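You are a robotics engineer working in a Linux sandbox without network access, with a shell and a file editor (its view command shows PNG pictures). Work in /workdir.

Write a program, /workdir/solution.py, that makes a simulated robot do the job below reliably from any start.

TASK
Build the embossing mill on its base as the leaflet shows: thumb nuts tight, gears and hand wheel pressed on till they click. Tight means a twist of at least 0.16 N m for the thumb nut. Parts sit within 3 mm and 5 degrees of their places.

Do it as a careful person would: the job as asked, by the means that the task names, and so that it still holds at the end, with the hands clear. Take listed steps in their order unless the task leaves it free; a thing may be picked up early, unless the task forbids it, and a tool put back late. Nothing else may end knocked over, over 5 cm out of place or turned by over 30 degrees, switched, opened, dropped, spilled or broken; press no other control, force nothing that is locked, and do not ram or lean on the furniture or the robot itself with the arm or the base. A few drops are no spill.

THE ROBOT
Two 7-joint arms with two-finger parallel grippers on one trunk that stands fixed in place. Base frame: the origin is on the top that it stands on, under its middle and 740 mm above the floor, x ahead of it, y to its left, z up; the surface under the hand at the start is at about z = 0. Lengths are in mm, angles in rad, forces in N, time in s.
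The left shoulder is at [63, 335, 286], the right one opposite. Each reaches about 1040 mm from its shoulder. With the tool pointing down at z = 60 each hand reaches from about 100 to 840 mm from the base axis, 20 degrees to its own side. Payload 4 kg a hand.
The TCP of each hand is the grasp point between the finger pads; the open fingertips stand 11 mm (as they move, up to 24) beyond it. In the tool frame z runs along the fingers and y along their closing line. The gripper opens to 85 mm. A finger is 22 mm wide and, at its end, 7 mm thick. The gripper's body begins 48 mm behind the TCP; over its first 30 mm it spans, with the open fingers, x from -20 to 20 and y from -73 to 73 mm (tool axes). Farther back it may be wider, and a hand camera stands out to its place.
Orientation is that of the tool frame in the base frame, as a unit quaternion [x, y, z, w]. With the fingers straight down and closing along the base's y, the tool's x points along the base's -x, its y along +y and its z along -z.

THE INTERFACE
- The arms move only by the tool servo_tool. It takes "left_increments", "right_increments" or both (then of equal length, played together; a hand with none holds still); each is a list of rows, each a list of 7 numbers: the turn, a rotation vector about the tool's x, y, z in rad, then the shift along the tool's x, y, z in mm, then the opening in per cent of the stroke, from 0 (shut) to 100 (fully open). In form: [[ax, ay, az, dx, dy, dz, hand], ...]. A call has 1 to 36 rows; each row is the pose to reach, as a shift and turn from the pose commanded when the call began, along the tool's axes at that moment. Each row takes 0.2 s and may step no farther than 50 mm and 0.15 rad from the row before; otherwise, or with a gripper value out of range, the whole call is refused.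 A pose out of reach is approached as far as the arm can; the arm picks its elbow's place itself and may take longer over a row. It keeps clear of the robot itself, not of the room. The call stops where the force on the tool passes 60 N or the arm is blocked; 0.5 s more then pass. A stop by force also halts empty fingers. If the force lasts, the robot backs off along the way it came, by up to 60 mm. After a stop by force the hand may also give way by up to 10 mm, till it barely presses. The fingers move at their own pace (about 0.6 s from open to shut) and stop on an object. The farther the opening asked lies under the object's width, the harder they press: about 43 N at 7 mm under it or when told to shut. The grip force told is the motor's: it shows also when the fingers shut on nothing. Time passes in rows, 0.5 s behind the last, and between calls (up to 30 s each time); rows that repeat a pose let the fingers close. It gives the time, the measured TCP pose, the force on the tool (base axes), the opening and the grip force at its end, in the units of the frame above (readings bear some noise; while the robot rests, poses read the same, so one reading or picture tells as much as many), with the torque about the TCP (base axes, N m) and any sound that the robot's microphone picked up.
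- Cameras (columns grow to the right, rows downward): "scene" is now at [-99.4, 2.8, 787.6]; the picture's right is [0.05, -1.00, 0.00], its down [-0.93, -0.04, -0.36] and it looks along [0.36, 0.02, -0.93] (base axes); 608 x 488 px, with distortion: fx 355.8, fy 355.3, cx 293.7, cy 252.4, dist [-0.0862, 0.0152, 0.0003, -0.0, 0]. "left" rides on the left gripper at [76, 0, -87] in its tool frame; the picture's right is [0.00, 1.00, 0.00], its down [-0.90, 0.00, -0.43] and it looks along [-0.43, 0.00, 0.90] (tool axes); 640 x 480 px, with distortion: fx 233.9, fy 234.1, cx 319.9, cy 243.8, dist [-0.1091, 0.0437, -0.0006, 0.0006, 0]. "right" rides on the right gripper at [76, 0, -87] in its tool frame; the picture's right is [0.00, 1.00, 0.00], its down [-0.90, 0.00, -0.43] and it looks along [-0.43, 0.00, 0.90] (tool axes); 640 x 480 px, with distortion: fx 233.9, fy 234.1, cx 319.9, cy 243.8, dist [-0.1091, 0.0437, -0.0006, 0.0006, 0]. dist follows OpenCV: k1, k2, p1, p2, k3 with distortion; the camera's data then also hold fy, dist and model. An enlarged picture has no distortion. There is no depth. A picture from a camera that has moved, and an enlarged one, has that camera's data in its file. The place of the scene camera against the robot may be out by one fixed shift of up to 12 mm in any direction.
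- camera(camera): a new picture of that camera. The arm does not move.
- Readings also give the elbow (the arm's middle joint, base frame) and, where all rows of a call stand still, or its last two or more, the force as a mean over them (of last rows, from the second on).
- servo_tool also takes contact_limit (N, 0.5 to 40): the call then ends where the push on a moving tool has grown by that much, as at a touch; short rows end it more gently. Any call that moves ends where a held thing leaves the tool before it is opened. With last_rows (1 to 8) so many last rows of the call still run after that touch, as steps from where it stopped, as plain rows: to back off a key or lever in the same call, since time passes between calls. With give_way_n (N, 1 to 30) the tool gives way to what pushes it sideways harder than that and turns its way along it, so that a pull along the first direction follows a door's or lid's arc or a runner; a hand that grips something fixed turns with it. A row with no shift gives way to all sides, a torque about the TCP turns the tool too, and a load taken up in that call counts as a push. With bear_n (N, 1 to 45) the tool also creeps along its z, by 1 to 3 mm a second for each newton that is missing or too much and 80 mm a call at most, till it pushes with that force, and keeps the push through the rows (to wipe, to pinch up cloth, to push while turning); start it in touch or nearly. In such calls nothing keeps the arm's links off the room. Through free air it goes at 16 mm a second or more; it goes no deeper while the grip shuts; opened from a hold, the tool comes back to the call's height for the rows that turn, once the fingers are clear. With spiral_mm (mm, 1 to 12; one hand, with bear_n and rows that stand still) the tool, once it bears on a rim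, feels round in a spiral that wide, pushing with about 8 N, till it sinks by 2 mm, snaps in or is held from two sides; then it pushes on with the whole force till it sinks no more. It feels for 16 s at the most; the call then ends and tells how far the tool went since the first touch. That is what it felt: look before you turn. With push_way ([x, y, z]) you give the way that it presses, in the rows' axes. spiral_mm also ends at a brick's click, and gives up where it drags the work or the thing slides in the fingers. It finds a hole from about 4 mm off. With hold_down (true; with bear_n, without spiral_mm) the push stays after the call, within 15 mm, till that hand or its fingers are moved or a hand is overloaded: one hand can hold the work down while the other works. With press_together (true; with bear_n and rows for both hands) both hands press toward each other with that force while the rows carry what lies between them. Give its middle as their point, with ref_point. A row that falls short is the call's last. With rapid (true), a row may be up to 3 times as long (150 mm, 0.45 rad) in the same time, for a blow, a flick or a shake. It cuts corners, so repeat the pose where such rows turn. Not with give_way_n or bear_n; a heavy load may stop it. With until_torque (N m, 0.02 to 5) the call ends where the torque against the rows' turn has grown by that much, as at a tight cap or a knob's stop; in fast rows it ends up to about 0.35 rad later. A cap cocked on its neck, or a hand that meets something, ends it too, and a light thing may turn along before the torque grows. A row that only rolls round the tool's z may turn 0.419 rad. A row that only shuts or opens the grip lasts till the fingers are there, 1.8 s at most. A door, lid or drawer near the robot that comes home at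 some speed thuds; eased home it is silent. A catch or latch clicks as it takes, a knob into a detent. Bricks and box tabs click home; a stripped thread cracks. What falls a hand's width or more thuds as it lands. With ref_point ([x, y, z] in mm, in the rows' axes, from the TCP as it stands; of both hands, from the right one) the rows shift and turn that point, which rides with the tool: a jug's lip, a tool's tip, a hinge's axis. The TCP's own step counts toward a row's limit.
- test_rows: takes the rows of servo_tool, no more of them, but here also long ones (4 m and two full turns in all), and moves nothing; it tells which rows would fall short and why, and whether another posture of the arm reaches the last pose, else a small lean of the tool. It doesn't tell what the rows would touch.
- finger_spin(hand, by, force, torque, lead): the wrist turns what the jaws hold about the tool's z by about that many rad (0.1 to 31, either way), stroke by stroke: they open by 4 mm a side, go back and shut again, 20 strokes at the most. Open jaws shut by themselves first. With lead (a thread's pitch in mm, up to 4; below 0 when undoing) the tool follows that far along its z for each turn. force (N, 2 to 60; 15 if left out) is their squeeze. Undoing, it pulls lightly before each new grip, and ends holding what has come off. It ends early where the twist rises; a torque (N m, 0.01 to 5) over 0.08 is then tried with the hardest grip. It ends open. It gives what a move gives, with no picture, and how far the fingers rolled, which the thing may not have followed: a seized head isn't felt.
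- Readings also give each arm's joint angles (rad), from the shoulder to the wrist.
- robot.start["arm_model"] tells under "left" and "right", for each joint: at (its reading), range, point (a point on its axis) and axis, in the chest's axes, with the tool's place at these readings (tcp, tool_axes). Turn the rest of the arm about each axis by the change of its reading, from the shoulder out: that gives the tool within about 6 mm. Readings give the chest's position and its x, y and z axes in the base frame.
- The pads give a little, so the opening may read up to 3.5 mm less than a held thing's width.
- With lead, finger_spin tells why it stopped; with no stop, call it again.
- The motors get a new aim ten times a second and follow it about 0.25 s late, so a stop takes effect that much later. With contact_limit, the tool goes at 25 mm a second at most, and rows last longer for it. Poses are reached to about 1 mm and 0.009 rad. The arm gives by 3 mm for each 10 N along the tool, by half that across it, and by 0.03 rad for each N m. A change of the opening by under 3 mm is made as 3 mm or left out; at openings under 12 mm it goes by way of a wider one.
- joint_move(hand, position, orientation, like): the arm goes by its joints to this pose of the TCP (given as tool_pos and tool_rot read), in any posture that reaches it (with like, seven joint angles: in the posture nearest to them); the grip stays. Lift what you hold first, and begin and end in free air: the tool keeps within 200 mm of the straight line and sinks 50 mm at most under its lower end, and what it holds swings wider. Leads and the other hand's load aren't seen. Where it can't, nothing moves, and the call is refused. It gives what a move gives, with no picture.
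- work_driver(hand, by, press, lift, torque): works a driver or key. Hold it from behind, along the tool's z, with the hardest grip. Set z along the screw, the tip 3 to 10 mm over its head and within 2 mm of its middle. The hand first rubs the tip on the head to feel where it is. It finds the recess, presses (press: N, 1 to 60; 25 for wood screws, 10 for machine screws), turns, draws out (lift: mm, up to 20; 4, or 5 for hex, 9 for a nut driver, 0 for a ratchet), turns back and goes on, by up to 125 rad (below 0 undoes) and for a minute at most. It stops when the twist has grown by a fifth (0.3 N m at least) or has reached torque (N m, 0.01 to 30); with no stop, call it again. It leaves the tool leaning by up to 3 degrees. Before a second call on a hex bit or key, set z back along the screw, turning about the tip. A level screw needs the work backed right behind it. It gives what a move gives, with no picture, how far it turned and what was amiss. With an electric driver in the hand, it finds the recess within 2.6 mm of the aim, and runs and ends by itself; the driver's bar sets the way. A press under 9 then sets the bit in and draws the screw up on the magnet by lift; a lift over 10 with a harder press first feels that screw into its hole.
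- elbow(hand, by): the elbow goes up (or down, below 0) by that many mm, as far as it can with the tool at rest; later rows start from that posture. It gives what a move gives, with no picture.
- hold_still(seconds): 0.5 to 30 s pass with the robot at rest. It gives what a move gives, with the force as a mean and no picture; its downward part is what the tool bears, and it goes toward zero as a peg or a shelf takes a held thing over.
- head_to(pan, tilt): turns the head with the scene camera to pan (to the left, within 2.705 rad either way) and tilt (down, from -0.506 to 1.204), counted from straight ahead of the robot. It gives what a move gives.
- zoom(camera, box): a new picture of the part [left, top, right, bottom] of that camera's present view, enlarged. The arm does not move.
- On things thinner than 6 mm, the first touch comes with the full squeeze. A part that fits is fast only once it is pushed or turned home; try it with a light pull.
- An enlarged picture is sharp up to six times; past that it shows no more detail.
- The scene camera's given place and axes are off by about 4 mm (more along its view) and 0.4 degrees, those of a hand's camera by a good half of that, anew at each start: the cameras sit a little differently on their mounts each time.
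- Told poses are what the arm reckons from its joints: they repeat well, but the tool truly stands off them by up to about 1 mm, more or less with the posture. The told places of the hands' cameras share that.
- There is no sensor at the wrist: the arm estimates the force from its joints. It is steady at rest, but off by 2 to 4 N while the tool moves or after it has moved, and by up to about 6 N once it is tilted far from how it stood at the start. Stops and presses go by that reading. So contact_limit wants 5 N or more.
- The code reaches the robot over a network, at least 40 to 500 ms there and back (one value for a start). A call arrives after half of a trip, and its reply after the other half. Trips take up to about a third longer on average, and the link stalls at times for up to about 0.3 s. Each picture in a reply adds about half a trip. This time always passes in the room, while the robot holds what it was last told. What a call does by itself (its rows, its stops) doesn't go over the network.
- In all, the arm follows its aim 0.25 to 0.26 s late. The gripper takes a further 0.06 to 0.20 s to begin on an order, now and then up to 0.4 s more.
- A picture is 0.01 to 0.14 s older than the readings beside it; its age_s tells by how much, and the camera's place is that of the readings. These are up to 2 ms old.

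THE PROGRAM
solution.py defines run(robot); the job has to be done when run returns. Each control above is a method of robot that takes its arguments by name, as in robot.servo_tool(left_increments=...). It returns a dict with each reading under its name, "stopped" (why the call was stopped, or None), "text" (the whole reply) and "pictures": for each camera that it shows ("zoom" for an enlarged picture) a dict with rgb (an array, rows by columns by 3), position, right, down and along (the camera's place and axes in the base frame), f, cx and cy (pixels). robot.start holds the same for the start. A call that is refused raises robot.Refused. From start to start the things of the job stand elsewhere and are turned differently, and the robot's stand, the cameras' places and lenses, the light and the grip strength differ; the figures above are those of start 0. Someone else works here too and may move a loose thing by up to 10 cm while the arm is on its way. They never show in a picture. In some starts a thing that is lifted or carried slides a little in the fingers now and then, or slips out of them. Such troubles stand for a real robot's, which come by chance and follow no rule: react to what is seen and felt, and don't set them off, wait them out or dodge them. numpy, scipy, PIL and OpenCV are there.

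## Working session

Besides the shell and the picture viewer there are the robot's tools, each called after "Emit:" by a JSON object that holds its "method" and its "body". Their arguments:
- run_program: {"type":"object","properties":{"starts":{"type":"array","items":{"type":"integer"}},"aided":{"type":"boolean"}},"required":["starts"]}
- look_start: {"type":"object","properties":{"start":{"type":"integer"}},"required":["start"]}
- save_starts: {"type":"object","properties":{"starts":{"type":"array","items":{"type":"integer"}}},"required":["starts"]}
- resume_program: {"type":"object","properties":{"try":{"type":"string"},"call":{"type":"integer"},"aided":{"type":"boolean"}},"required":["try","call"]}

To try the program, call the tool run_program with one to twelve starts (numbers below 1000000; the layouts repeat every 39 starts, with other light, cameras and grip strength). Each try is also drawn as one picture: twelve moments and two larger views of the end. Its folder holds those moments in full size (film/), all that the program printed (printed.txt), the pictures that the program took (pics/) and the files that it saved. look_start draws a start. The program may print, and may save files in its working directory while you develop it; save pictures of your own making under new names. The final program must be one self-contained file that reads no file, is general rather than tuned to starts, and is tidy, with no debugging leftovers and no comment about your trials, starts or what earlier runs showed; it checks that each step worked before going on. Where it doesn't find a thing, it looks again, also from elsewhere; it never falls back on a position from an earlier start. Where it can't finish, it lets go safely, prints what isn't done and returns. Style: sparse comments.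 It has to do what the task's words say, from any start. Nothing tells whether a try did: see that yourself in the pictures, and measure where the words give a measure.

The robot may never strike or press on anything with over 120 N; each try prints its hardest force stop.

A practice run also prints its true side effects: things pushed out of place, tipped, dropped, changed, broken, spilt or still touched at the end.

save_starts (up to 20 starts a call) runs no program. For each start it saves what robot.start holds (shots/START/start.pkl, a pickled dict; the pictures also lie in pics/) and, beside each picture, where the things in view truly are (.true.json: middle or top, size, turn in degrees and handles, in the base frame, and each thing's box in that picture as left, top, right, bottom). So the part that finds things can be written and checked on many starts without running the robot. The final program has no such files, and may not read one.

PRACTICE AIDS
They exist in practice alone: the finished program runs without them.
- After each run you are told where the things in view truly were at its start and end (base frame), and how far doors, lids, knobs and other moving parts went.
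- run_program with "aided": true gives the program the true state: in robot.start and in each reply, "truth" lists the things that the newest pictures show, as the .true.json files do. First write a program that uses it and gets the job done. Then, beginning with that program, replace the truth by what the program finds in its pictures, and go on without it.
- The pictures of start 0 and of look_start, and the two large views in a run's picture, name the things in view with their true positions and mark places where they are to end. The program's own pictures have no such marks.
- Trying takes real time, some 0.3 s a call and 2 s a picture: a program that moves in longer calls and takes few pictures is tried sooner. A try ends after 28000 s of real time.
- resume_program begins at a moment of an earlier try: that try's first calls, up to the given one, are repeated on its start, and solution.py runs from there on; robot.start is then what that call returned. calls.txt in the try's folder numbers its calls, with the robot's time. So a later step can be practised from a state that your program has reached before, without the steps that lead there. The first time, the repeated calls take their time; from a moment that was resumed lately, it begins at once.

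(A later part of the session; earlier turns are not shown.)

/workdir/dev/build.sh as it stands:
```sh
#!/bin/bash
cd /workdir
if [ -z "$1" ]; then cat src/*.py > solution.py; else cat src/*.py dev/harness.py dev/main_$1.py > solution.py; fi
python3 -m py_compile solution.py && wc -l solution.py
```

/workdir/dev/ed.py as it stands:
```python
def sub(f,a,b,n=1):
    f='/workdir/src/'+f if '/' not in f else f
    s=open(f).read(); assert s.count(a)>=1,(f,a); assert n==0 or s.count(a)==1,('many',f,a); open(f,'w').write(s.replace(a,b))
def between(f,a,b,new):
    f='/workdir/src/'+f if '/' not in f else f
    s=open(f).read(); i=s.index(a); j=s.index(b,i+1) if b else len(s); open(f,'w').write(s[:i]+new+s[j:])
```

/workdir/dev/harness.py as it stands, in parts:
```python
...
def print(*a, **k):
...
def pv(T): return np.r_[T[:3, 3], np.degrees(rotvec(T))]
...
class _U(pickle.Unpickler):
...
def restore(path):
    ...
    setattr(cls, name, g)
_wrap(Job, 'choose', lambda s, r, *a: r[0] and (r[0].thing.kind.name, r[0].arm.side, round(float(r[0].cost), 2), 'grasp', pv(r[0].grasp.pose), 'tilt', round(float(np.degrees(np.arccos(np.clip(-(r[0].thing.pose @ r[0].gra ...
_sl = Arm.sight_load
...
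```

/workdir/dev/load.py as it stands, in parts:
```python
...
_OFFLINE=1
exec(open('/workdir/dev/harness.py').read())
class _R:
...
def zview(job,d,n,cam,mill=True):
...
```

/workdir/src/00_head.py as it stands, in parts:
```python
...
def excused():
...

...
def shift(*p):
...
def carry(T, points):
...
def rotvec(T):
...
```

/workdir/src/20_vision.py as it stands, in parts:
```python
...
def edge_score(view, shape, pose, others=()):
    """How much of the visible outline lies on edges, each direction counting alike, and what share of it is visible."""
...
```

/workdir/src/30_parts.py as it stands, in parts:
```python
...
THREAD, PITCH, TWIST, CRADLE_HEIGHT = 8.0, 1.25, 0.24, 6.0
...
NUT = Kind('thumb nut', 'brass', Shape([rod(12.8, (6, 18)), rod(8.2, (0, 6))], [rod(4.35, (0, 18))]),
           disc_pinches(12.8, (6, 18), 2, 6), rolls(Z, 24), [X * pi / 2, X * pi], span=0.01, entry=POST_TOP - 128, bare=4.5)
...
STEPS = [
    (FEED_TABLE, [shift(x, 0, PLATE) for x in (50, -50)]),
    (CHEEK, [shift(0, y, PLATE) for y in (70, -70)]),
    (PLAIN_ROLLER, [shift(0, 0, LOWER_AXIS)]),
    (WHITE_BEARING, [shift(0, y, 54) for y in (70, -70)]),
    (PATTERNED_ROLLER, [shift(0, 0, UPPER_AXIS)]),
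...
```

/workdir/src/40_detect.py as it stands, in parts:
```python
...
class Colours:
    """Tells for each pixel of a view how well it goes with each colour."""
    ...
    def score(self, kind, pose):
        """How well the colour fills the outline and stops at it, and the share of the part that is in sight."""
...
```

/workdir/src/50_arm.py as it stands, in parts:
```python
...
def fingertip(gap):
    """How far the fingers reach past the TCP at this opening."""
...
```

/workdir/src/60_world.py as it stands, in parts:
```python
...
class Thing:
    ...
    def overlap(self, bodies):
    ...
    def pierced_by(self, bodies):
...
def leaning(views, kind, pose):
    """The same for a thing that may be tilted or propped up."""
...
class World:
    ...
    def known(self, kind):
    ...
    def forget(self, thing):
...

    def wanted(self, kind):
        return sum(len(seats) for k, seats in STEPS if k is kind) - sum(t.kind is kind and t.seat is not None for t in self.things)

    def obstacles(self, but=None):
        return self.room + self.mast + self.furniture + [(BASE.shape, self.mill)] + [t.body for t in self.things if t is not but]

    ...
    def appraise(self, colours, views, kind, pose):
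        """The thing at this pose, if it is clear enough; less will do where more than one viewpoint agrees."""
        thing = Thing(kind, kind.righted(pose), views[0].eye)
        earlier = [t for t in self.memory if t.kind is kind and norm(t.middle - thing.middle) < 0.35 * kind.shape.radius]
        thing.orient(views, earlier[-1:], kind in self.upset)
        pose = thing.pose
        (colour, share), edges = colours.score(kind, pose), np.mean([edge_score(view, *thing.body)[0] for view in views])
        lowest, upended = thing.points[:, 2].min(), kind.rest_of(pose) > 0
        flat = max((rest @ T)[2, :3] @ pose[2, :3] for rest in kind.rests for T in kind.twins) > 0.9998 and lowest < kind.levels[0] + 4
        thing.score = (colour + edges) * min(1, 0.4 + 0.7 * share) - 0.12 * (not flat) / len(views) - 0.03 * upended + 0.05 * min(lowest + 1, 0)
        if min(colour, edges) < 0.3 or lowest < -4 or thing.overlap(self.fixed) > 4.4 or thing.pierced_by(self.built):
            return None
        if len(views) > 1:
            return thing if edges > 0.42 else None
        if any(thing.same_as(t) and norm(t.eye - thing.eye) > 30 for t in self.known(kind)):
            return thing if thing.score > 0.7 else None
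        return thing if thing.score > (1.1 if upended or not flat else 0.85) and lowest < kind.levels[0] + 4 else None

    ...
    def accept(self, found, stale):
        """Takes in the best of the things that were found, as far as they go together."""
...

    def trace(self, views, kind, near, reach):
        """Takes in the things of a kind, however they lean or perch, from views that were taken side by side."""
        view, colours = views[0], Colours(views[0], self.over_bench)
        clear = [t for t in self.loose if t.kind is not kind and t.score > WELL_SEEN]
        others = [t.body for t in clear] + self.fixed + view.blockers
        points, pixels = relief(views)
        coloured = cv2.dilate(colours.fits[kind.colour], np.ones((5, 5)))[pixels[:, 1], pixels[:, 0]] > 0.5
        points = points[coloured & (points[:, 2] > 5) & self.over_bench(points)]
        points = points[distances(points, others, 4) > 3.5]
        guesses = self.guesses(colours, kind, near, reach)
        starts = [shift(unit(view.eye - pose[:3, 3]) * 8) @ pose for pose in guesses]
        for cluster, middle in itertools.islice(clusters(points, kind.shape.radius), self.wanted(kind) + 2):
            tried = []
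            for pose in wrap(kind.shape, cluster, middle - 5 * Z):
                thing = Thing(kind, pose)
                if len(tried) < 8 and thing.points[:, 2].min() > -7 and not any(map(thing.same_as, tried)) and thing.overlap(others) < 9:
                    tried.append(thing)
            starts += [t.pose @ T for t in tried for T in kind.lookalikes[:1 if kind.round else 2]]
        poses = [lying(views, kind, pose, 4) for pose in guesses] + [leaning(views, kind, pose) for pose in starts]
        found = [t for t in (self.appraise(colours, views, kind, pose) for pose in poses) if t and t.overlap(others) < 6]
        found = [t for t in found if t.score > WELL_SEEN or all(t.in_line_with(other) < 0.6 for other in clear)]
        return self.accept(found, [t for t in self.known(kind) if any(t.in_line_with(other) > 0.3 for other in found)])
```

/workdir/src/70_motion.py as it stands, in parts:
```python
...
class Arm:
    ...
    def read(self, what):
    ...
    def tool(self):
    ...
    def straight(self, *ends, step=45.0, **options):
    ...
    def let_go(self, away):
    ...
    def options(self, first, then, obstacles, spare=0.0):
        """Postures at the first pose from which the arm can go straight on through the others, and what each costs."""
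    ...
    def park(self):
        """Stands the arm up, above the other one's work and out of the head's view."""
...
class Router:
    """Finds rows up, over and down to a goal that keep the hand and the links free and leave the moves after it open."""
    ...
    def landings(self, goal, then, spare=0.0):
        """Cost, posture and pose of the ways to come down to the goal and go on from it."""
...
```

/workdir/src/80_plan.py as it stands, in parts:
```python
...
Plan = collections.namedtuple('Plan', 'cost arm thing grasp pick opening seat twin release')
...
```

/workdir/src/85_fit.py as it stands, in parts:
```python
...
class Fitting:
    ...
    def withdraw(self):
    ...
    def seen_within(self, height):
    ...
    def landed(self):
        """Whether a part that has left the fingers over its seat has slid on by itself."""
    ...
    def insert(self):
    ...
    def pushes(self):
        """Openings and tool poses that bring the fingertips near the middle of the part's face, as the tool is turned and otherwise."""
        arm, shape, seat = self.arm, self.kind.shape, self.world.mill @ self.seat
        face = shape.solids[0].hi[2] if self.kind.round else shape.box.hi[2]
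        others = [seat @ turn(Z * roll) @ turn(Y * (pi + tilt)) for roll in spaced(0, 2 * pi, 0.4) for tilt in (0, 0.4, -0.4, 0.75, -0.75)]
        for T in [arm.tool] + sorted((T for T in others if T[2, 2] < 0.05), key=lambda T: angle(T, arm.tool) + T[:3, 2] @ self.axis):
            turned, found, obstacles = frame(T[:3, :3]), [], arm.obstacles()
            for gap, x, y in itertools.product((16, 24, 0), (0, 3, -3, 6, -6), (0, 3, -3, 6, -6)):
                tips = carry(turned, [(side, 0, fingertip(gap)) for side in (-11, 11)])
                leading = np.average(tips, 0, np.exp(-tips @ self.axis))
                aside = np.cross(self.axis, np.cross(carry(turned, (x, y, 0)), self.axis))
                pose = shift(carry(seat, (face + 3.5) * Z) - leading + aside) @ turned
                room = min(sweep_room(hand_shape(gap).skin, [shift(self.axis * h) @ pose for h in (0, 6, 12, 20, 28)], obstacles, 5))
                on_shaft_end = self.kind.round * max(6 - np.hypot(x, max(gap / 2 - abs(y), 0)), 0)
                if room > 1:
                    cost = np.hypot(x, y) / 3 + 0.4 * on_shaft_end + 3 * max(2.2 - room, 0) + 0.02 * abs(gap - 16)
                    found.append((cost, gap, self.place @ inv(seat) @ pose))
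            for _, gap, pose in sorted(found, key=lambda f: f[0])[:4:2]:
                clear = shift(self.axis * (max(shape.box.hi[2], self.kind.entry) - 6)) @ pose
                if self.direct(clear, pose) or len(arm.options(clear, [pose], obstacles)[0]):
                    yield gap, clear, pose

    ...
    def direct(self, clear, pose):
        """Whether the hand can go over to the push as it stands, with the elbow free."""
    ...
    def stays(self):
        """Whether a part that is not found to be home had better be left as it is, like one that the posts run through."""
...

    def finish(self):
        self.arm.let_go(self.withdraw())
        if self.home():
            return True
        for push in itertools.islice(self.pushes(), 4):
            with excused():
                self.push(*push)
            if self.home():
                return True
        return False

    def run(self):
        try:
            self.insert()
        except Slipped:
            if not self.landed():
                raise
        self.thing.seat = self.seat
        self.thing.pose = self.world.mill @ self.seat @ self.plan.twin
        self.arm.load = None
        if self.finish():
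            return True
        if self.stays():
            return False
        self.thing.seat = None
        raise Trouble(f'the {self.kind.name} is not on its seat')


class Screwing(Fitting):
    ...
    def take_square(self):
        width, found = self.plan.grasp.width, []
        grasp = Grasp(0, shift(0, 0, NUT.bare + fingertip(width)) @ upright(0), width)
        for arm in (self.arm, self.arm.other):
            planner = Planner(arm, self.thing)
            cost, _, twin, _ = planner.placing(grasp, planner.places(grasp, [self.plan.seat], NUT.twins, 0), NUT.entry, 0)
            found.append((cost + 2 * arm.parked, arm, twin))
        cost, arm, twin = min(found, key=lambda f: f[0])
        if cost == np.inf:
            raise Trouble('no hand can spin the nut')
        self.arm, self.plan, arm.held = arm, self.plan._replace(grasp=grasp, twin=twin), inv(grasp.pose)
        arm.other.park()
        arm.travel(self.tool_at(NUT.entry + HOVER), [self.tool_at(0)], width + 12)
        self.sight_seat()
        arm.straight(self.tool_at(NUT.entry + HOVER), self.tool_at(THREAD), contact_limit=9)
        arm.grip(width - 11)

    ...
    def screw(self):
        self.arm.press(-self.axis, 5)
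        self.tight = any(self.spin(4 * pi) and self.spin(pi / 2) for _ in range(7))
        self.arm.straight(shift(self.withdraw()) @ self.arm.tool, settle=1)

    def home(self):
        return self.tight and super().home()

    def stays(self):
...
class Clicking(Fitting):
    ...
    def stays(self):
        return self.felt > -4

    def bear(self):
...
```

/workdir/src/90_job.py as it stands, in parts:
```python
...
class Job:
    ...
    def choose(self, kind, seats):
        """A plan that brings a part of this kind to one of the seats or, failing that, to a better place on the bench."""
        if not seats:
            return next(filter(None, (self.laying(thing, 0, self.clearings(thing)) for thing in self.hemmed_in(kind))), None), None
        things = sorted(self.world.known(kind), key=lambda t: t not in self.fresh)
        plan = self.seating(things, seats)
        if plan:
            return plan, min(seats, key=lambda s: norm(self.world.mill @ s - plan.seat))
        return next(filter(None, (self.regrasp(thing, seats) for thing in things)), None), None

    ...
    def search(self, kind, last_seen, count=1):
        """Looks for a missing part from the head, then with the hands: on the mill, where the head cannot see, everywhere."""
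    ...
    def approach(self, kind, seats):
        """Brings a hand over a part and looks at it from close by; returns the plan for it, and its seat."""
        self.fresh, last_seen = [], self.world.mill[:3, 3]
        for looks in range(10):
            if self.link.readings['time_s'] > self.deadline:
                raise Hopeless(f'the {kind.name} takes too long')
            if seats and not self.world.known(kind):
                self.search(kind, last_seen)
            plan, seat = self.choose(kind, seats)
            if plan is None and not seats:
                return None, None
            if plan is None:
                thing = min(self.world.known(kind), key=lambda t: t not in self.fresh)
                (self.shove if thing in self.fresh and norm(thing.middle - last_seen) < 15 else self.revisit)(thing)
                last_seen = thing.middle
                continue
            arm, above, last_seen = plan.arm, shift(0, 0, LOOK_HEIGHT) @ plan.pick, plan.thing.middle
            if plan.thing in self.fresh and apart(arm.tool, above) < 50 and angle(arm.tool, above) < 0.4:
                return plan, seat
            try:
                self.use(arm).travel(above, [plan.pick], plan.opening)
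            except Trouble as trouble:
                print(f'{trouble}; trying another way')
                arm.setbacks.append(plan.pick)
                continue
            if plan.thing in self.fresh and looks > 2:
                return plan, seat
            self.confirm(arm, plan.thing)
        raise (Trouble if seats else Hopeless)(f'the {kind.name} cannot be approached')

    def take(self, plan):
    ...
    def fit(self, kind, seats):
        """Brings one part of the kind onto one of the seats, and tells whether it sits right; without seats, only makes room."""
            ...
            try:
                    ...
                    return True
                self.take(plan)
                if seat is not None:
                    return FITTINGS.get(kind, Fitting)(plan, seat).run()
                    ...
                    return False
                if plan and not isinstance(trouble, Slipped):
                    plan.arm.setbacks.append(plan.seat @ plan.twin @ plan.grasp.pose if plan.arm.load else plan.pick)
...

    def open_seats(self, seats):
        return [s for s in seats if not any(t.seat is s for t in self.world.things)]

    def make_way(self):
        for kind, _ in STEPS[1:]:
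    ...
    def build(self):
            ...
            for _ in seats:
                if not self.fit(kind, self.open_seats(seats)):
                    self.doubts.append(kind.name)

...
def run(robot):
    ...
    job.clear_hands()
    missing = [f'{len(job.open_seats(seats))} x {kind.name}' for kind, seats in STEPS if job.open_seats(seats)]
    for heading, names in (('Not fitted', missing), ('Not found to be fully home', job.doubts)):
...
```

```bash
cd /workdir; cat dev/main_steps.py; cat > /tmp/e1.py <<'EOF'
exec(open('/workdir/dev/ed.py').read())
# world
sub('60_world.py', '''    def wanted(self, kind):
        return sum(len(seats) for k, seats in STEPS if k is kind) - sum(t.kind is kind and t.seat is not None for t in self.things)
''', '''    def open_seats(self, kind):
        return [seat for seat in dict(STEPS)[kind] if not any(t.seat is seat for t in self.things)]

    def wanted(self, kind):
        return len(self.open_seats(kind))

    def nest(self, thing):
        """The open seat that a loose thing has got onto by itself, and which way round."""
        kind = thing.kind
        for seat, twin in itertools.product(self.open_seats(kind), kind.twins):
            offset = inv(self.mill @ seat) @ thing.pose @ inv(twin)
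            if norm(offset[:2, 3]) < 4 and -5 < offset[2, 3] < 3 + kind.entry * bool(kind.shape.cuts) and norm(rotvec(offset)) < 0.2:
                return seat, twin
''')
sub('60_world.py', '''        if min(colour, edges) < 0.3 or lowest < -4 or thing.overlap(self.fixed) > 4.4 or thing.pierced_by(self.built):
            return None
''', '''        if min(colour, edges) < 0.3 or lowest < -4 or (thing.overlap(self.fixed) > 4.4 or thing.pierced_by(self.built)) and not self.nest(thing):
            return None
''')
sub('60_world.py', '''        for cluster, middle in itertools.islice(clusters''', '''        seats = [self.mill @ seat for seat in self.open_seats(kind)]
        starts += [seat @ shift(0, 0, h) @ T for seat in seats for h in (0, 6) for T in kind.lookalikes if norm((seat[:3, 3] - near)[:2]) < reach]
        for cluster, middle in itertools.islice(clusters''')
sub('60_world.py', "if t and t.overlap(others) < 6]", "if t and (t.overlap(others) < 6 or self.nest(t))]")
# job
sub('90_job.py', '''    def open_seats(self, seats):
        return [s for s in seats if not any(t.seat is s for t in self.world.things)]

''', '')
sub('90_job.py', "self.fit(kind, self.open_seats(seats))", "self.fit(kind, self.world.open_seats(kind))")
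sub('90_job.py', "[f'{len(job.open_seats(seats))} x {kind.name}' for kind, seats in STEPS if job.open_seats(seats)]", "[f'{job.world.wanted(kind)} x {kind.name}' for kind, _ in STEPS if job.world.wanted(kind)]")
EOF
python3 /tmp/e1.py; cat > dev/tnest.py <<'EOF'
exec(open('/workdir/dev/load.py').read())
import re,os
def load(d,n):
    log=open(f'{d}/log.txt').read().split('\n')
    cks=[(int(re.search(r'call (\d+)',l)[1]),re.search(r'CKPT (\w+)',l)[1]) for l in log if ' CKPT ' in l]
    job=restore(f'{d}/{cks[0][1]}.ck'); w,kind,nv,a=_U(open(f'{d}/t{n}.ck','rb')).load(); job.world=w
    for t in w.things:
        if t.seat is not None: t.seat=[x for k,S in STEPS if k is t.kind for x in S if np.allclose(x[:3,3],t.seat[:3,3])][0]
    for x in job.arms: x.world=w
    zs=[int(l[1:].split()[0]) for l in log if re.match(r'\[\d+ \S+ \S+ zoom',l) and int(l[1:].split()[0])<=n][-nv:]
    side=[l for l in log if l.startswith(f'[{zs[0]} ') and 'zoom' in l][0].split('zoom ')[1].split()[0]
    return job,w,kind,a,zs,side
if __name__=='__main__':
  for d,n in (('runs/039_start156',345),('runs/039_start156',365),('runs/039_start156',374)):
    job,w,kind,a,zs,side=load(d,n)
    views=[zview(job,d,z,side) for z in zs]
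    t0=time.time(); seen=World.__dict__['trace'](w,views,kind,*a)
    for t in seen: print(d,n,pv(inv(w.mill)@t.pose),t.score,t.sure,w.nest(t) is not None,time.time()-t0)
EOF
OMP_NUM_THREADS=1 python3 dev/tnest.py
```

```text
def run(robot):
    _ROBOT[0] = robot
    cfg = eval(open('/workdir/dev/cfg.txt').read())
    try:
        if cfg.get('from'): job = restore('/workdir/runs/' + cfg['from'] + '.ck')
        else:
            job = Job(robot); job.prepare(); save(job, 'prepared')
            log('mill', pv(job.world.mill), 'bench', job.world.bench.ravel(), 'corr', [pv(c.correction) for c in (job.arms[0].camera, job.arms[1].camera, job.head)])
        if not cfg.get('from'): log('===== 0 way'); _CMD.update(cfg=cfg, step=0, drops=0); job.make_way(); save(job, 'p0')
        n = 0
        for kind, seats in STEPS:
            for k in range(len(seats)):
                n += 1
                if n > cfg.get('upto', 20): return
                if n in cfg.get('skip', ()) or len(job.open_seats(seats)) < len(seats) - k: continue
                log('=====', n, kind.name); _CMD.update(cap=_N[0] + cfg.get('cap', 220), tcap=min(time.time() + cfg.get('tcap', 1500), _T0 + cfg.get('total', 7200)), step=n, cfg=cfg, drops=0)
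                log('RESULT', job.fit(kind, job.open_seats(seats))); save(job, f'p{n}')
        job.clear_hands(); log('DONE'); _print('DONE', _T0, time.time())
    except Exception:
        log(traceback.format_exc()); _print('EXC', traceback.format_exc()[-150:], _T0, time.time())
[45 0s r10] trace patterned roller 4 [(278.5, -138.8, 91.1, 'r0t1', 1.36)] (10s)
runs/039_start156 345 [ 0.89  0.8  91.25  1.4  -0.04  0.3 ] 1.358124739453481 3.789898078926356 True 10.184463500976562
[45 0s r26] trace patterned roller 4 [(275.7, -140.6, 89.9, 'r0t1', 1.37)] (16s)
runs/039_start156 365 [-2.3   1.44 90.03  1.09 -0.05  0.2 ] 1.36548038918368 0.2 True 15.56276249885559
[45 0s r34] trace patterned roller 4 [(278.0, -140.8, 90.3, 'r0t1', 1.19)] (8s)
runs/039_start156 374 [-0.91 -0.25 90.38  0.53 -0.04  0.83] 1.1882674511585527 0.2 True 8.076891899108887
```

```bash
cd /workdir; sed -i 's/job.open_seats(seats)/job.world.open_seats(kind)/g' dev/main_steps.py; sed -i 's/and -5 < offset\[2, 3\] < 3 + kind.entry/and -8 < offset[2, 3] < 3 + kind.entry/' src/60_world.py
cat > dev/tnest2.py <<'EOF'
__name__='x'
exec(open('/workdir/dev/tnest.py').read())
part=int(sys.argv[1])
def test(job,w,d,zs,side,kind,near,reach):
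    views=[zview(job,d,z,side) for z in zs]; colours=Colours(views[0],w.over_bench); out=[]
    for seat in w.open_seats(kind):
        S=w.mill@seat
        if norm((S[:3,3]-near)[:2])>=reach: continue
        best=None
        for h in (0,6):
            for T in kind.lookalikes:
                pose=leaning(views,kind,S@shift(0,0,h)@T); t=w.appraise(colours,views,kind,pose)
                c,sh=colours.score(kind,pose); e=np.mean([edge_score(v,kind.shape,pose)[0] for v in views])
                r=(t is not None and w.nest(t) is not None, t is not None, round(float(min(c,e)),2), round(float(c),2), round(float(e),2), round(float(sh),2), pv(inv(S)@pose).round(1).tolist())
                best=max(best,r) if best else r
        out.append(best)
    return out
files=sorted(glob.glob('runs/03[5-9]*/t*.ck'))[part::2]
for f in files:
    d,n=os.path.dirname(f),int(os.path.basename(f)[1:-3])
    try: job,w,kind,a,zs,side=load(d,n)
    except Exception as e: continue
    if norm((a[0]-w.mill[:3,3])[:2])>110: continue
    try:
        for r in test(job,w,d,zs,side,kind,*a): print('NEG',d[5:],n,kind.name,r,flush=True)
        seated=[t for t in w.things if t.seat is not None]
        if not seated: continue
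        order=[s for _,S in STEPS for s in S]
        last=max(seated,key=lambda t:[i for i,s in enumerate(order) if s is t.seat][0])
        if last.kind is kind: continue
        w.forget(last)
        for r in test(job,w,d,zs,side,last.kind,*a): print('POS',d[5:],n,last.kind.name,r,flush=True)
    except Exception as e: print('ERR',f,repr(e)[:100],flush=True)
EOF
export OMP_NUM_THREADS=1; (timeout 560 python3 dev/tnest2.py 0 > /tmp/n0.txt 2>&1 & timeout 560 python3 dev/tnest2.py 1 > /tmp/n1.txt 2>&1; wait); cat /tmp/n0.txt /tmp/n1.txt | grep -c NEG; cat /tmp/n0.txt /tmp/n1.txt | grep NEG | grep -v "(False, False" ; cat /tmp/n0.txt /tmp/n1.txt | grep -v NEG | sort -k4,5 | cut -c1-170
```

```text
92
NEG 039_start156 345 patterned roller (True, True, 0.59, 0.8, 0.59, 1.0, [0.9, 0.8, -2.8, 1.4, 0.0, 0.3])
NEG 037_start147 521 black bearing (True, True, 0.32, 0.32, 0.47, 0.38, [-1.0, 0.2, 1.3, -4.9, -0.5, -2.0])
NEG 037_start147 598 black bearing (True, True, 0.31, 0.31, 0.48, 0.38, [-0.8, 0.5, 0.7, -5.2, -0.5, -1.3])
NEG 039_start156 365 patterned roller (True, True, 0.6, 0.79, 0.6, 1.0, [-2.3, 1.4, -4.0, 1.1, -0.0, 0.2])
POS 037_start120 654 blue gear (True, True, 0.71, 0.79, 0.71, 0.72, [1.0, -0.3, -1.9, 0.2, -0.1, -0.4])
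POS 037_start135 500 blue gear (False, False, -0.0, -0.0, 0.0, 0.48, [0.0, -0.0, -0.0, 0.0, 0.0, -0.0])
POS 039_start156 110 feed table (True, True, 0.55, 0.55, 0.61, 0.97, [0.4, -0.1, 0.9, -0.5, -2.9, 0.2])
POS 039_start161 143 feed table (False, False, 0.05, 0.05, 0.66, 1.0, [2.2, 0.4, -1.0, -0.6, -0.7, 0.3])
POS 039_start170 334 plain roller (True, True, 0.55, 0.55, 0.67, 0.97, [1.7, -0.9, -1.1, 0.5, 0.0, 0.1])
POS 035_start87 250 pressure pad (True, True, 0.8, 0.84, 0.8, 0.92, [0.7, -0.4, -0.7, -3.5, -0.4, 0.3])
POS 039_start165 366 pressure pad (True, True, 0.81, 0.85, 0.81, 0.94, [0.7, 2.0, 0.0, -4.9, -0.4, 0.3])
POS 039_start162 233 side cheek (True, True, 0.74, 0.87, 0.74, 0.61, [0.3, -0.5, 0.2, -0.4, -0.2, -0.1])
POS 039_start170 294 side cheek (True, True, 0.74, 0.93, 0.74, 0.71, [1.9, -1.4, 0.5, -0.4, -0.4, 0.0])
POS 035_start84 347 thumb nut (True, True, 0.74, 0.85, 0.74, 0.82, [0.4, -0.0, 0.9, 0.2, 0.4, 0.0])
POS 036_start84 352 thumb nut (True, True, 0.75, 0.83, 0.75, 0.78, [0.6, -0.5, 0.8, -0.0, 0.1, 0.0])
POS 037_start133 545 thumb nut (True, True, 0.8, 0.85, 0.8, 1.0, [-0.7, -1.4, -0.8, 0.4, 0.9, -0.0])
POS 039_start160 707 thumb nut (False, True, 0.76, 0.76, 0.78, 1.0, [-2.4, 3.8, 0.4, 0.4, 0.7, 0.0])
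POS 039_start160 728 thumb nut (True, True, 0.65, 0.65, 0.83, 1.0, [-1.4, 3.4, -0.6, -0.8, -0.5, 0.0])
POS 039_start160 802 thumb nut (True, True, 0.87, 0.88, 0.87, 1.0, [-2.4, 0.9, -1.0, 1.2, -0.3, 0.0])
POS 039_start160 816 thumb nut (True, True, 0.85, 0.88, 0.85, 1.0, [-0.5, 0.1, 0.4, -2.9, -5.1, 0.0])
POS 039_start160 832 thumb nut (True, True, 0.83, 0.83, 0.83, 1.0, [-2.0, -1.5, 0.1, -2.4, -0.3, 0.0])
POS 039_start162 499 thumb nut (True, True, 0.74, 0.85, 0.74, 0.61, [0.3, -0.6, 1.1, -1.0, -0.7, -0.0])
POS 039_start156 345 white bearing (True, True, 0.6, 0.6, 0.72, 0.82, [0.6, 0.1, 0.9, -0.1, 0.0, -0.3])
POS 039_start156 365 white bearing (True, True, 0.63, 0.63, 0.68, 0.88, [-3.0, -0.1, 2.2, 0.0, -0.2, -0.4])
```

```bash
cd /workdir; cat > /tmp/e2.py <<'EOF'
exec(open('/workdir/dev/ed.py').read())
between('60_world.py', '    def nest(self, thing):', '    def obstacles(self', '''    def nest(self, thing):
        """The open seat that a loose thing is clearly seen to have got onto, and which way round."""
        kind = thing.kind
        for seat, twin in itertools.product(self.open_seats(kind), kind.twins) if thing.score > 1 else ():
            offset = inv(self.mill @ seat) @ thing.pose @ inv(twin)
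            if norm(offset[:2, 3]) < 6 and -8 < offset[2, 3] < 3 + kind.entry * bool(kind.shape.cuts) and norm(rotvec(offset)) < 0.2:
                return seat, twin

''')
sub('60_world.py', '''        seats = [self.mill @ seat for seat in self.open_seats(kind)]
        starts += [seat @ shift(0, 0, h) @ T for seat in seats for h in (0, 6) for T in kind.lookalikes if norm((seat[:3, 3] - near)[:2]) < reach]
''', '')
sub('60_world.py', "if t and (t.overlap(others) < 6 or self.nest(t))]", "if t and t.overlap(others) < 6]")
sub('60_world.py', '''        return self.accept(found, [t for t in self.known(kind) if any(''', '''        found += self.nested(colours, views, kind, near, reach)
        return self.accept(found, [t for t in self.known(kind) if any(''')
sub('60_world.py', '''    def trace(self, views, kind, near, reach):''', '''    def nested(self, colours, views, kind, near, reach):
        """Parts of a kind that have fallen onto a seat of theirs."""
        for seat, height, T in itertools.product(self.open_seats(kind), (0, 6), kind.lookalikes):
            pose = self.mill @ seat @ shift(0, 0, height) @ T
            thing = norm((pose[:3, 3] - near)[:2]) < reach and self.appraise(colours, views, kind, leaning(views, kind, pose))
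            if thing and self.nest(thing):
                yield thing

    def trace(self, views, kind, near, reach):''')

sub('90_job.py', '''        things = sorted(self.world.known(kind), key=lambda t: t not in self.fresh)
        plan = self.seating''', '''        things = sorted(self.world.known(kind), key=lambda t: t not in self.fresh)
        for thing in filter(self.world.nest, things):
            (seat, twin), arm = self.world.nest(thing), min(self.arms, key=lambda a: a.parked)
            return Plan(0, arm, thing, None, None, arm.gap, self.world.mill @ seat, twin, 0), seat
        plan = self.seating''')
sub('90_job.py', '''        """A plan that brings a part of this kind to one of the seats or, failing that, to a better place on the bench."""''',
 '''        """A plan that brings a part to one of the seats, else to a better place on the bench; one that is there already has no grasp."""''')
sub('90_job.py', '''            if plan is None and not seats:
                return None, None
            if plan is None:
''', '''            if plan.grasp is None if plan else not seats:
                return plan, seat
            if plan is None:
''')
sub('90_job.py', '''                self.take(plan)
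                if seat is not None:''', '''                if plan.grasp:
                    self.take(plan)
                if seat is not None:''')
sub('90_job.py', "if plan and not isinstance(trouble, Slipped):", "if plan and plan.grasp and not isinstance(trouble, Slipped):")

# fitting
between('85_fit.py', '    def finish(self):\n        self.arm.let_go(self.withdraw())', '        if self.stays():\n            return False', '''    def release(self):
        self.arm.let_go(self.withdraw())

    def finish(self):
        if self.home():
            return True
        for self.arm in (self.arm, self.arm.other):
            self.arm.other.park()
            for push in itertools.islice(self.pushes(), 3):
                with excused():
                    self.push(*push)
                if self.home():
                    return True
        return False

    def run(self):
        try:
            if self.plan.grasp:
                self.insert()
        except Slipped:
            if not self.landed():
                raise
        self.thing.seat, self.thing.pose, self.arm.load = self.seat, self.world.mill @ self.seat @ self.plan.twin, None
        if self.plan.grasp:
            self.release()
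        if self.finish():
            return True
''')
sub('85_fit.py', '''    def finish(self):
        if self.square:
            self.screw()
        else:
            self.arm.let_go(self.withdraw())
        for _ in range(3):''', '''    def release(self):
        (self.screw if self.square else super().release)()

    def finish(self):
        for _ in range(3):''')
sub('85_fit.py', "width, found = self.plan.grasp.width, []", "width, found = NUT.pinches[0].width, []")
sub('85_fit.py', '''        self.arm.straight(shift(self.withdraw()) @ self.arm.tool, settle=1)

    def home(self):
        return self.tight''', '''        spun = carry(inv(self.place) @ self.arm.tool, fingertip(self.arm.gap) * Z)
        self.place = self.place @ shift(*spun[:2], 0)
        self.arm.straight(shift(self.withdraw()) @ self.arm.tool, settle=1)

    def home(self):
        return self.tight''')
sub('85_fit.py', "        return self.felt > -4\n", "        return self.felt > -4 or self.seen_within(THREAD)\n")
sub('85_fit.py', "if self.direct(clear, pose) or len(arm.options(clear, [pose], obstacles)[0]):", "if self.direct(clear, pose) or Router(arm, gap, obstacles).landings(clear, [pose]):")
EOF
python3 /tmp/e2.py; sed -n '/def pushes/,/^class Screwing/p' src/85_fit.py; grep -n "_wrap(Job, 'choose'" dev/harness.py | cut -c1-50; cat dev/hook.py
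```

```text
    def pushes(self):
        """Openings and tool poses that bring the fingertips near the middle of the part's face, as the tool is turned and otherwise."""
        arm, shape, seat = self.arm, self.kind.shape, self.world.mill @ self.seat
        face = shape.solids[0].hi[2] if self.kind.round else shape.box.hi[2]
        others = [seat @ turn(Z * roll) @ turn(Y * (pi + tilt)) for roll in spaced(0, 2 * pi, 0.4) for tilt in (0, 0.4, -0.4, 0.75, -0.75)]
        for T in [arm.tool] + sorted((T for T in others if T[2, 2] < 0.05), key=lambda T: angle(T, arm.tool) + T[:3, 2] @ self.axis):
            turned, found, obstacles = frame(T[:3, :3]), [], arm.obstacles()
            for gap, x, y in itertools.product((16, 24, 0), (0, 3, -3, 6, -6), (0, 3, -3, 6, -6)):
                tips = carry(turned, [(side, 0, fingertip(gap)) for side in (-11, 11)])
                leading = np.average(tips, 0, np.exp(-tips @ self.axis))
                aside = np.cross(self.axis, np.cross(carry(turned, (x, y, 0)), self.axis))
                pose = shift(carry(seat, (face + 3.5) * Z) - leading + aside) @ turned
                room = min(sweep_room(hand_shape(gap).skin, [shift(self.axis * h) @ pose for h in (0, 6, 12, 20, 28)], obstacles, 5))
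                on_shaft_end = self.kind.round * max(6 - np.hypot(x, max(gap / 2 - abs(y), 0)), 0)
                if room > 1:
                    cost = np.hypot(x, y) / 3 + 0.4 * on_shaft_end + 3 * max(2.2 - room, 0) + 0.02 * abs(gap - 16)
                    found.append((cost, gap, self.place @ inv(seat) @ pose))
            for _, gap, pose in sorted(found, key=lambda f: f[0])[:4:2]:
                clear = shift(self.axis * (max(shape.box.hi[2], self.kind.entry) - 6)) @ pose
                if self.direct(clear, pose) or Router(arm, gap, obstacles).landings(clear, [pose]):
                    yield gap, clear, pose

    def back(self, clear):
        return shift(self.axis * max((clear - self.arm.tool)[:3, 3] @ self.axis, 0)) @ self.arm.tool

    def direct(self, clear, pose):
        """Whether the hand can go over to the push as it stands, with the elbow free."""
        arm = self.arm
        return angle(arm.tool, pose) < 0.05 and arm.router().follow(arm.q, line(arm.tool, self.back(clear), clear, pose)) is not None

    def push(self, gap, clear, pose):
        arm = self.arm
        if self.direct(clear, pose):
            arm.straight(self.back(clear), clear)
            arm.grip(gap)
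        else:
            arm.travel(clear, [pose], gap)
        arm.straight(shift(self.axis * -2) @ pose, step=5, contact_limit=7)
        self.bear()
        self.felt = distances(carry(arm.tool, hand_shape(gap).skin), [(self.kind.shape, self.place @ self.plan.twin)], 20).min()
        for _ in range(3):
            if arm.straight(self.back(clear), settle=1, contact_limit=20):
                break

    def bear(self):
        self.arm.press(-self.axis, 10)

    def home(self):
        """Whether the part was felt or is seen on its seat."""
        return abs(self.felt) < 2.3 or (not 0 < self.felt < 8 and self.seen_within(2.8))

    def stays(self):
        """Whether a part that is not found to be home had better be left as it is, like one that the posts run through."""
        return bool(self.kind.shape.cuts)

    def release(self):
        self.arm.let_go(self.withdraw())

    def finish(self):
        if self.home():
            return True
        for self.arm in (self.arm, self.arm.other):
            self.arm.other.park()
            for push in itertools.islice(self.pushes(), 3):
                with excused():
                    self.push(*push)
                if self.home():
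                    return True
        return False

    def run(self):
        try:
            if self.plan.grasp:
                self.insert()
        except Slipped:
            if not self.landed():
                raise
        self.thing.seat, self.thing.pose, self.arm.load = self.seat, self.world.mill @ self.seat @ self.plan.twin, None
        if self.plan.grasp:
            self.release()
        if self.finish():
            return True
        if self.stays():
            return False
        self.thing.seat = None
        raise Trouble(f'the {self.kind.name} is not on its seat')


class Screwing(Fitting):
81:_wrap(Job, 'choose', lambda s, r, *a: r[0] and 
# practice only: lets go of the part at a random point of some carries, to exercise the recovery
_proceed = Arm.proceed; _play = Arm.play; _RNG = np.random.default_rng(int(time.time() * 1000) % 2**31 + os.getpid())
def _proceed2(arm, poses, after):
    cfg = _CMD.get('cfg', {})
    if arm.load is not None and len(poses) > 3 and _CMD['drops'] < 1 and _CMD['step'] in cfg.get('dropsteps', range(21)) and _RNG.random() < cfg.get('drop', 0):
        _CMD['drops'] += 1
        k = 1 + int(_RNG.random() ** cfg.get('early', 1.5) * (len(poses) - 3))
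        if not _proceed(arm, poses[:k], poses[k:] + after): return False
        steps = [inv(arm.tool) @ T for T in poses[k:k + 2]]
        rows = [np.r_[rotvec(T), T[:3, 3], min(arm.gap + 14, 85) / 0.85] for T in steps]
        arm.link('servo_tool', **{f'{arm.side}_increments': rows + rows[-1:] * 2})
        log('PRINT', f'DROP {k}/{len(poses)}', carry(inv(arm.world.mill) @ arm.tool @ arm.held, arm.load.kind.shape.mid).round())
        return _play(arm, [], contact_limit=40)
    r = _proceed(arm, poses, after)
    if not r: log('PRINT', 'REPLAN', round(float(arm.chain.clearance(arm.q, arm.obstacles()))))
    return r
Arm.proceed = _proceed2
def _play2(arm, poses, *a, **o):
    poses = list(poses); q = arm.chain.follow(arm.q, poses)[0, -1] if len(poses) > 1 else None
    r = _play(arm, poses, *a, **o)
    if q is not None and r:
        off = norm(np.subtract(*arm.chain.fk(np.nan_to_num([q, arm.q]))[1][:, 3])); c = float(arm.chain.clearance(arm.q, arm.obstacles(), 0))
        if off > 25 or c < 5: log('PRINT' if c < 5 else '', 'ELBOW', f'off {off:.0f} in {len(poses)} rows, clear {c:.0f}', arm.q)
    return r
Arm.play = _play2
```

```bash
cd /workdir; cat > /tmp/e3.py <<'EOF'
exec(open('/workdir/dev/ed.py').read())
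sub('90_job.py', "            if plan.grasp is None if plan else not seats:\n", "            if (plan and not plan.grasp) or not (plan or seats):\n")
sub('90_job.py', '''        for thing in filter(self.world.nest, things):
            (seat, twin), arm''', '''        if thing := next(filter(self.world.nest, things), None):
            (seat, twin), arm''')
sub('85_fit.py', '''        for self.arm in (self.arm, self.arm.other):
            self.arm.other.park()
''', '''        for arm in (self.arm, self.arm.other):
            self.arm = arm
            arm.other.park()
''')
sub('/workdir/dev/harness.py', "lambda s, r, *a: r[0] and (r[0].thing.kind.name, r[0].arm.side,", "lambda s, r, *a: r[0] and ('NESTED' if not r[0].grasp else (r[0].thing.kind.name, r[0].arm.side,")
sub('/workdir/dev/harness.py', "'RELOCATE' if r[1] is None else r[1][:3, 3]))", "'RELOCATE' if r[1] is None else r[1][:3, 3])))")
sub('/workdir/dev/main_steps.py', "        if cfg.get('from'): job = restore('/workdir/runs/' + cfg['from'] + '.ck')\n", """        if cfg.get('from'):
            job = restore('/workdir/runs/' + cfg['from'] + '.ck')
            for a in job.arms: a.parked = bool(a.tool[2, 3] > 700); a.opening = a.gap
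""")
EOF
python3 /tmp/e3.py; sed -i "s/elif 'RELOCATE' in t/elif 'NESTED' in t: cur.append('NESTED')\n        elif 'RELOCATE' in t/" dev/s
echo "dict(drop=0, cap=300, tcap=2500, total=5000, upto=9, **{'from':'039_start156/p7'})" > dev/cfg.txt; dev/build.sh steps; grep -n "def restore" -A14 dev/harness.py; sed -n 330,336p runs/039_start156/calls.txt | cut -c1-150
```

```text
2494 solution.py
53:def restore(path):
54-    job, _N[0] = _U(open(path, 'rb')).load(); job.link.clicks = 0
55-    for a in job.arms: a.setbacks = []
56-    job.world.upset = set(); job.doubts = []
57-    for t in job.world.things:
58-        if t.seat is not None: t.seat = [x for _, S in STEPS for x in S if np.allclose(x[:3, 3], t.seat[:3, 3])][0]
59-    job.link.readings.update(_ROBOT[0].start); return job
60-_update = World.update
61-def _upd(self, views, near, reach, *a, **k):
62-    if '_OFFLINE' not in globals(): _P(open(f'w{_N[0]}.ck', 'wb')).dump((self, near, reach, a))
63-    seen = _update(self, views, near, reach, *a, **k)
64-    log('update', len(self.loose), 'STRAY' * bool(a and a[0]), [(t.kind.name, *t.middle.round(1).tolist(), round(float(np.degrees(np.arctan2(t.pose[1, 0], t.pose[0, 0])))), f'r{t.kind.rest_of(t.pose)}t{np.degrees(np.arccos(np.clip(t.pose[2, 2], -1, 1))):.0f}', round(float(t.score), 2)) for t in seen])
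65-    return seen
66-World.update = _upd
67-
330 726.3 s servo_tool
331 727.9 s servo_tool
332 729.2 s servo_tool
333 730.7 s servo_tool
334 734.4 s servo_tool
335 736.0 s servo_tool
336 738.0 s servo_tool
```

Emit:
{"method": "resume_program", "body": {"try": "039_start156", "call": 334}}

```text
start 156: the program ran to its end; ended at 804 s after 41 calls; force stops 0; side effects: none; picture: runs/040_start156/film.png
truly, at the start (base frame, mm): side cheek middle [375.0, -274.0, 20.0], turned -43.0 degrees; side cheek middle [155.0, 246.0, 20.0], turned 115.0 degrees; white bearing middle [68.0, -146.0, 20.0], turned 89.0 degrees; white bearing middle [-133.0, 101.0, 20.0], turned 152.0 degrees; black bearing middle [47.0, 138.0, 9.0], turned -31.0 degrees; black bearing middle [-68.0, -124.0, 9.0], turned -124.0 degrees; pressure pad middle [133.0, -14.0, 4.0], turned 80.0 degrees; pressure pad middle [-77.0, 157.0, 4.0], turned 51.0 degrees; feed table middle [244.0, 367.0, 28.0], turned 92.0 degrees; feed table middle [241.0, 96.0, 28.0], turned 118.0 degrees; plain roller middle [387.0, -80.0, 22.0], turned -121.0 degrees; patterned roller middle [422.0, -17.0, 22.0], turned -122.0 degrees; top bridge middle [553.0, -221.0, 16.0], turned 42.0 degrees; thumb nut middle [285.0, -370.0, 9.0], turned 45.0 degrees; thumb nut middle [167.0, -171.0, 9.0], turned 89.0 degrees; thumb nut middle [233.0, -258.0, 9.0], turned -68.0 degrees
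truly, at the end (base frame, mm): side cheek middle [225.0, -86.0, 34.0], turned -45.0 degrees; side cheek middle [324.0, -185.0, 34.0], turned 136.0 degrees; white bearing middle [224.0, -86.0, 74.0], turned 135.0 degrees; white bearing middle [324.0, -185.0, 74.0], turned 135.0 degrees; black bearing middle [225.0, -86.0, 103.0], turned -45.0 degrees; black bearing middle [-68.0, -124.0, 9.0], turned -124.0 degrees; pressure pad middle [133.0, -14.0, 4.0], turned 80.0 degrees; pressure pad middle [-77.0, 157.0, 4.0], turned 51.0 degrees; feed table middle [239.0, -172.0, 42.0], turned 135.0 degrees; feed table middle [310.0, -100.0, 42.0], turned 135.0 degrees; plain roller middle [285.0, -146.0, 54.0], turned -135.0 degrees; patterned roller middle [277.0, -139.0, 93.0], turned -135.0 degrees; top bridge middle [553.0, -221.0, 16.0], turned 42.0 degrees; thumb nut middle [285.0, -370.0, 9.0], turned 45.0 degrees; thumb nut middle [167.0, -171.0, 9.0], turned 89.0 degrees; thumb nut middle [233.0, -258.0, 9.0], turned -68.0 degrees
```

```bash
cd /workdir; dev/l 040_start156 0 400 180 | grep -v " sv " | cut -c1-180; echo "dict(drop=0, cap=400, tcap=2500, total=5000, upto=18, **{'from':'039_start160/p17'})" > dev/cfg.txt
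```

```text
319 ===== 8 patterned roller
319 choose ('patterned roller', 'left', 3.37, 'grasp', ([ -0. , -5.99, 13.61, 127.26, -127.26, 0.04]), 'tilt', 0, 'open', 47.2, 'rel', 0.0, ([ 0., 0., 94.])) (0.5s)
322 update 13 []
323 update 13 []
326 update 13 []
333 trace patterned roller 4 [(276.6, -140.7, 92.4, 'r0t1', 1.21)] (6s)
333 choose NESTED (0.0s)
334 offset ('patterned roller', 0.53, ([-0.99, -0.07, -0.4 , 0.91, 0. , -0.29])) (5.9s)
334 RESULT True
334 CKPT p8 call 334
334 ===== 9 black bearing
334 choose ('black bearing', 'right', 4.92, 'grasp', ([ -0. , 0. , 31.57, -180. , 0. , -0.01]), 'tilt', 0, 'open', (36.0), 'rel', 9.9, ([ 0., 70., 94.])) (0.7s)
344 update 13 [('black bearing', 45.6, 135.4, 8.5, 59, 'r0t0', 1.74)]
344 choose ('black bearing', 'right', 3.11, 'grasp', ([ 0. , 0. , 31.57, -180. , -0. , 0. ]), 'tilt', 0, 'open', (36.0), 'rel', 9.9, ([ 0., 70., 94.])) (0.5s)
348 sight_load 0.87 moved [-0.08 -0.09 -0.28] [-0.04 -0.36 0.29] at [-0.08 -0.09 22.3 ]
351 sight_load 0.85 moved [0.26 0.6 0.48] [ 0.06 -0.24 -0.18] at [ 0.18 0.51 22.78]
352 sight_seat (([-1.15, 0.32, 0.32, -0.04, -0.05, -0.2 ]), 'part', ([ 1.32, -1.82, 66.59, -0.04, 0.49, 0.28])) (1.5s)
355 pressed 16.3 moment [0.35 0.01 0.19]
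356 advance (True, (30.0, 32.5, 4, 8), 'part', ([-1.02, -0.74, 30.39, 0.02, -0.28, 0.18])) (16.8s)
357 advance (True, ((10.266917778309523), 14.5, 45, 15), 'part', ([-1.38, -0.82, 9.69, 0.02, -0.28, 0.18])) (3.2s)
360 offset ('black bearing', 0.84, ([-1.81, -1.05, 1.23, -0.07, 0.99, 0.42])) (0.9s)
360 RESULT True
360 CKPT p9 call 360
```

Emit:
{"method": "resume_program", "body": {"try": "039_start160", "call": 848}}

```text
start 160: the program ran to its end; ended at 3305 s after 401 calls; force stops 0; side effects: none; picture: runs/041_start160/film.png
truly, at the start (base frame, mm): side cheek middle [290.0, 300.0, 20.0], turned -158.0 degrees; side cheek middle [408.0, 500.0, 20.0], turned -50.0 degrees; white bearing middle [41.0, 155.0, 20.0], turned 81.0 degrees; white bearing middle [397.0, 437.0, 20.0], turned 88.0 degrees; black bearing middle [553.0, 434.0, 9.0], turned -18.0 degrees; black bearing middle [200.0, 384.0, 9.0], turned 60.0 degrees; pressure pad middle [433.0, 366.0, 4.0], turned 63.0 degrees; pressure pad middle [134.0, 219.0, 4.0], turned -61.0 degrees; feed table middle [492.0, 182.0, 28.0], turned -83.0 degrees; feed table middle [312.0, 162.0, 28.0], turned -90.0 degrees; plain roller middle [425.0, 1.0, 22.0], turned -179.0 degrees; patterned roller middle [497.0, 5.0, 22.0], turned 179.0 degrees; top bridge middle [493.0, -342.0, 16.0], turned -7.0 degrees; thumb nut middle [476.0, -148.0, 9.0], turned -82.0 degrees; thumb nut middle [478.0, -448.0, 9.0], turned 120.0 degrees; thumb nut middle [365.0, -167.0, 9.0], turned 175.0 degrees
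truly, at the end (base frame, mm): side cheek middle [298.0, 81.0, 34.0], turned -90.0 degrees; side cheek middle [298.0, -60.0, 34.0], turned -90.0 degrees; white bearing middle [298.0, -61.0, 74.0], turned 90.0 degrees; white bearing middle [298.0, 80.0, 74.0], turned 90.0 degrees; black bearing middle [298.0, 80.0, 103.0], turned -90.0 degrees; black bearing middle [299.0, -60.0, 103.0], turned 90.0 degrees; pressure pad middle [298.0, 80.0, 115.0], turned 90.0 degrees; pressure pad middle [297.0, -60.0, 115.0], turned -90.0 degrees; feed table middle [248.0, 10.0, 42.0], turned -90.0 degrees; feed table middle [348.0, 10.0, 42.0], turned -89.0 degrees; plain roller middle [298.0, -4.0, 54.0], turned 180.0 degrees; patterned roller middle [298.0, 5.0, 93.0], turned -1.0 degrees; top bridge middle [299.0, 9.0, 135.0], turned -90.0 degrees; thumb nut middle [328.0, -60.0, 137.0], turned -78.0 degrees; thumb nut middle [268.0, 80.0, 137.0], turned 122.0 degrees; thumb nut middle [268.0, -60.0, 137.0], turned 92.0 degrees
EXC ): raise RuntimeError('CAP')
                                                                             ^^^^^^^^^^^^^^^^^^^^^^^^^
RuntimeError: CAP
 1798957431.210507 1798961986.3854792
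```

```bash
cd /workdir; dev/l 041_start160 0 1400 200 | grep -v " sv " | cut -c1-170 | head -70
```

```text
668 ===== 18 yellow gear
668 choose ('yellow gear', 'right', 3.27, 'grasp', ([ 0. , -0. , 24.09, -23.49, -178.46, -0. ]), 'tilt', 0, 'open', 56.4, 'rel', 0.0, ([ 0., -83., 94.])) (4.1s)
677 update 2 []
678 update 2 [('blue gear', 279.8, -136.9, 6.0, 23, 'r0t0', 1.49)]
681 update 2 [('blue gear', 280.1, -136.8, 6.0, 6, 'r0t0', 1.58)]
688 trace yellow gear 4 [] (1s)
688 PRINT SEARCH
697 update 2 [('blue gear', 284.2, -140.3, 6.0, 6, 'r0t0', 1.61), ('hand wheel', 42.2, -229.9, 20.0, -101, 'r0t0', 1.58)]
702 update 2 [('blue gear', 280.8, -137.0, 6.1, 6, 'r0t0', 1.69)]
709 trace yellow gear 4 [] (6s)
715 update 2 []
722 trace yellow gear 4 [] (1s)
724 update 2 [('hand wheel', 39.0, -224.7, 20.1, -104, 'r0t0', 1.64), ('blue gear', 281.8, -136.4, 6.1, 6, 'r0t0', 1.55)]
731 trace yellow gear 4 [(298.5, -77.6, 93.2, 'r1t91', 1.12)] (5s)
731 choose ('yellow gear', 'right', 4.49, 'grasp', ([ 16.79, -4.5 , -10.14, -9.09, -69.01, -13.11]), 'tilt', 20, 'open', 56.4, 'rel', 0.0, 'RELOCATE') (39.5s)
736 update 3 [('blue gear', 281.8, -137.3, 6.1, 6, 'r0t0', 1.66)]
737 update 3 [('blue gear', 282.0, -136.3, 6.0, 5, 'r0t0', 1.51)]
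741 update 2 [('blue gear', 281.8, -136.1, 6.0, 6, 'r0t0', 1.53)]
748 trace yellow gear 4 [] (3s)
748 PRINT SEARCH
757 update 2 [('blue gear', 284.2, -140.3, 6.0, 6, 'r0t0', 1.62), ('hand wheel', 42.2, -229.9, 20.0, -101, 'r0t0', 1.58)]
760 update 2 [('blue gear', 282.9, -136.5, 6.0, 6, 'r0t0', 1.57)]
767 trace yellow gear 4 [] (4s)
769 update 2 [('blue gear', 282.4, -136.4, 6.0, 6, 'r0t0', 1.57)]
776 trace yellow gear 4 [(298.9, -77.8, 93.7, 'r1t91', 0.9)] (3s)
778 update 3 [('hand wheel', 38.4, -224.7, 20.2, -101, 'r0t0', 1.55)]
785 trace yellow gear 4 [] (1s)
791 update 3 []
805 update 3 []
812 trace yellow gear 4 [] (1s)
818 update 3 []
825 trace yellow gear 4 [] (1s)
830 update 3 []
837 trace yellow gear 4 [] (1s)
840 update 3 [('blue gear', 282.4, -141.5, 6.0, 6, 'r0t0', 1.62)]
847 trace yellow gear 4 [] (3s)
858 update 3 []
865 trace yellow gear 4 [] (0s)
874 update 3 []
881 trace yellow gear 4 [] (1s)
888 update 3 []
895 trace yellow gear 4 [] (1s)
898 update 3 [('blue gear', 282.1, -137.0, 6.0, 22, 'r0t0', 1.54), ('yellow gear', 299.2, -78.3, 93.7, 3, 'r1t91', 0.91)]
905 trace yellow gear 4 [] (1s)
913 ELBOW off 32 in 2 rows, clear 48 [ 2.69 -0.27 1.08 2.22 0.27 1.07 1.39]
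914 update 3 [('hand wheel', 38.0, -225.3, 20.2, -100, 'r0t0', 1.55), ('blue gear', 280.4, -137.0, 6.0, 22, 'r0t0', 1.53)]
921 trace yellow gear 4 [] (1s)
927 update 3 []
934 trace yellow gear 4 [] (1s)
936 update 3 []
943 trace yellow gear 4 [] (1s)
946 update 3 []
953 trace yellow gear 4 [] (2s)
956 update 3 []
963 trace yellow gear 4 [] (1s)
965 update 3 []
972 trace yellow gear 4 [] (1s)
977 update 3 []
984 trace yellow gear 4 [] (1s)
987 update 3 []
994 trace yellow gear 4 [] (2s)
997 update 3 []
1004 trace yellow gear 4 [] (1s)
1011 update 3 [('hand wheel', 37.3, -225.5, 20.3, -99, 'r0t0', 1.59)]
1018 trace yellow gear 4 [] (1s)
1026 update 3 []
1033 trace yellow gear 4 [] (1s)
1035 update 3 []
1042 trace yellow gear 4 [] (1s)
1046 update 3 []
```

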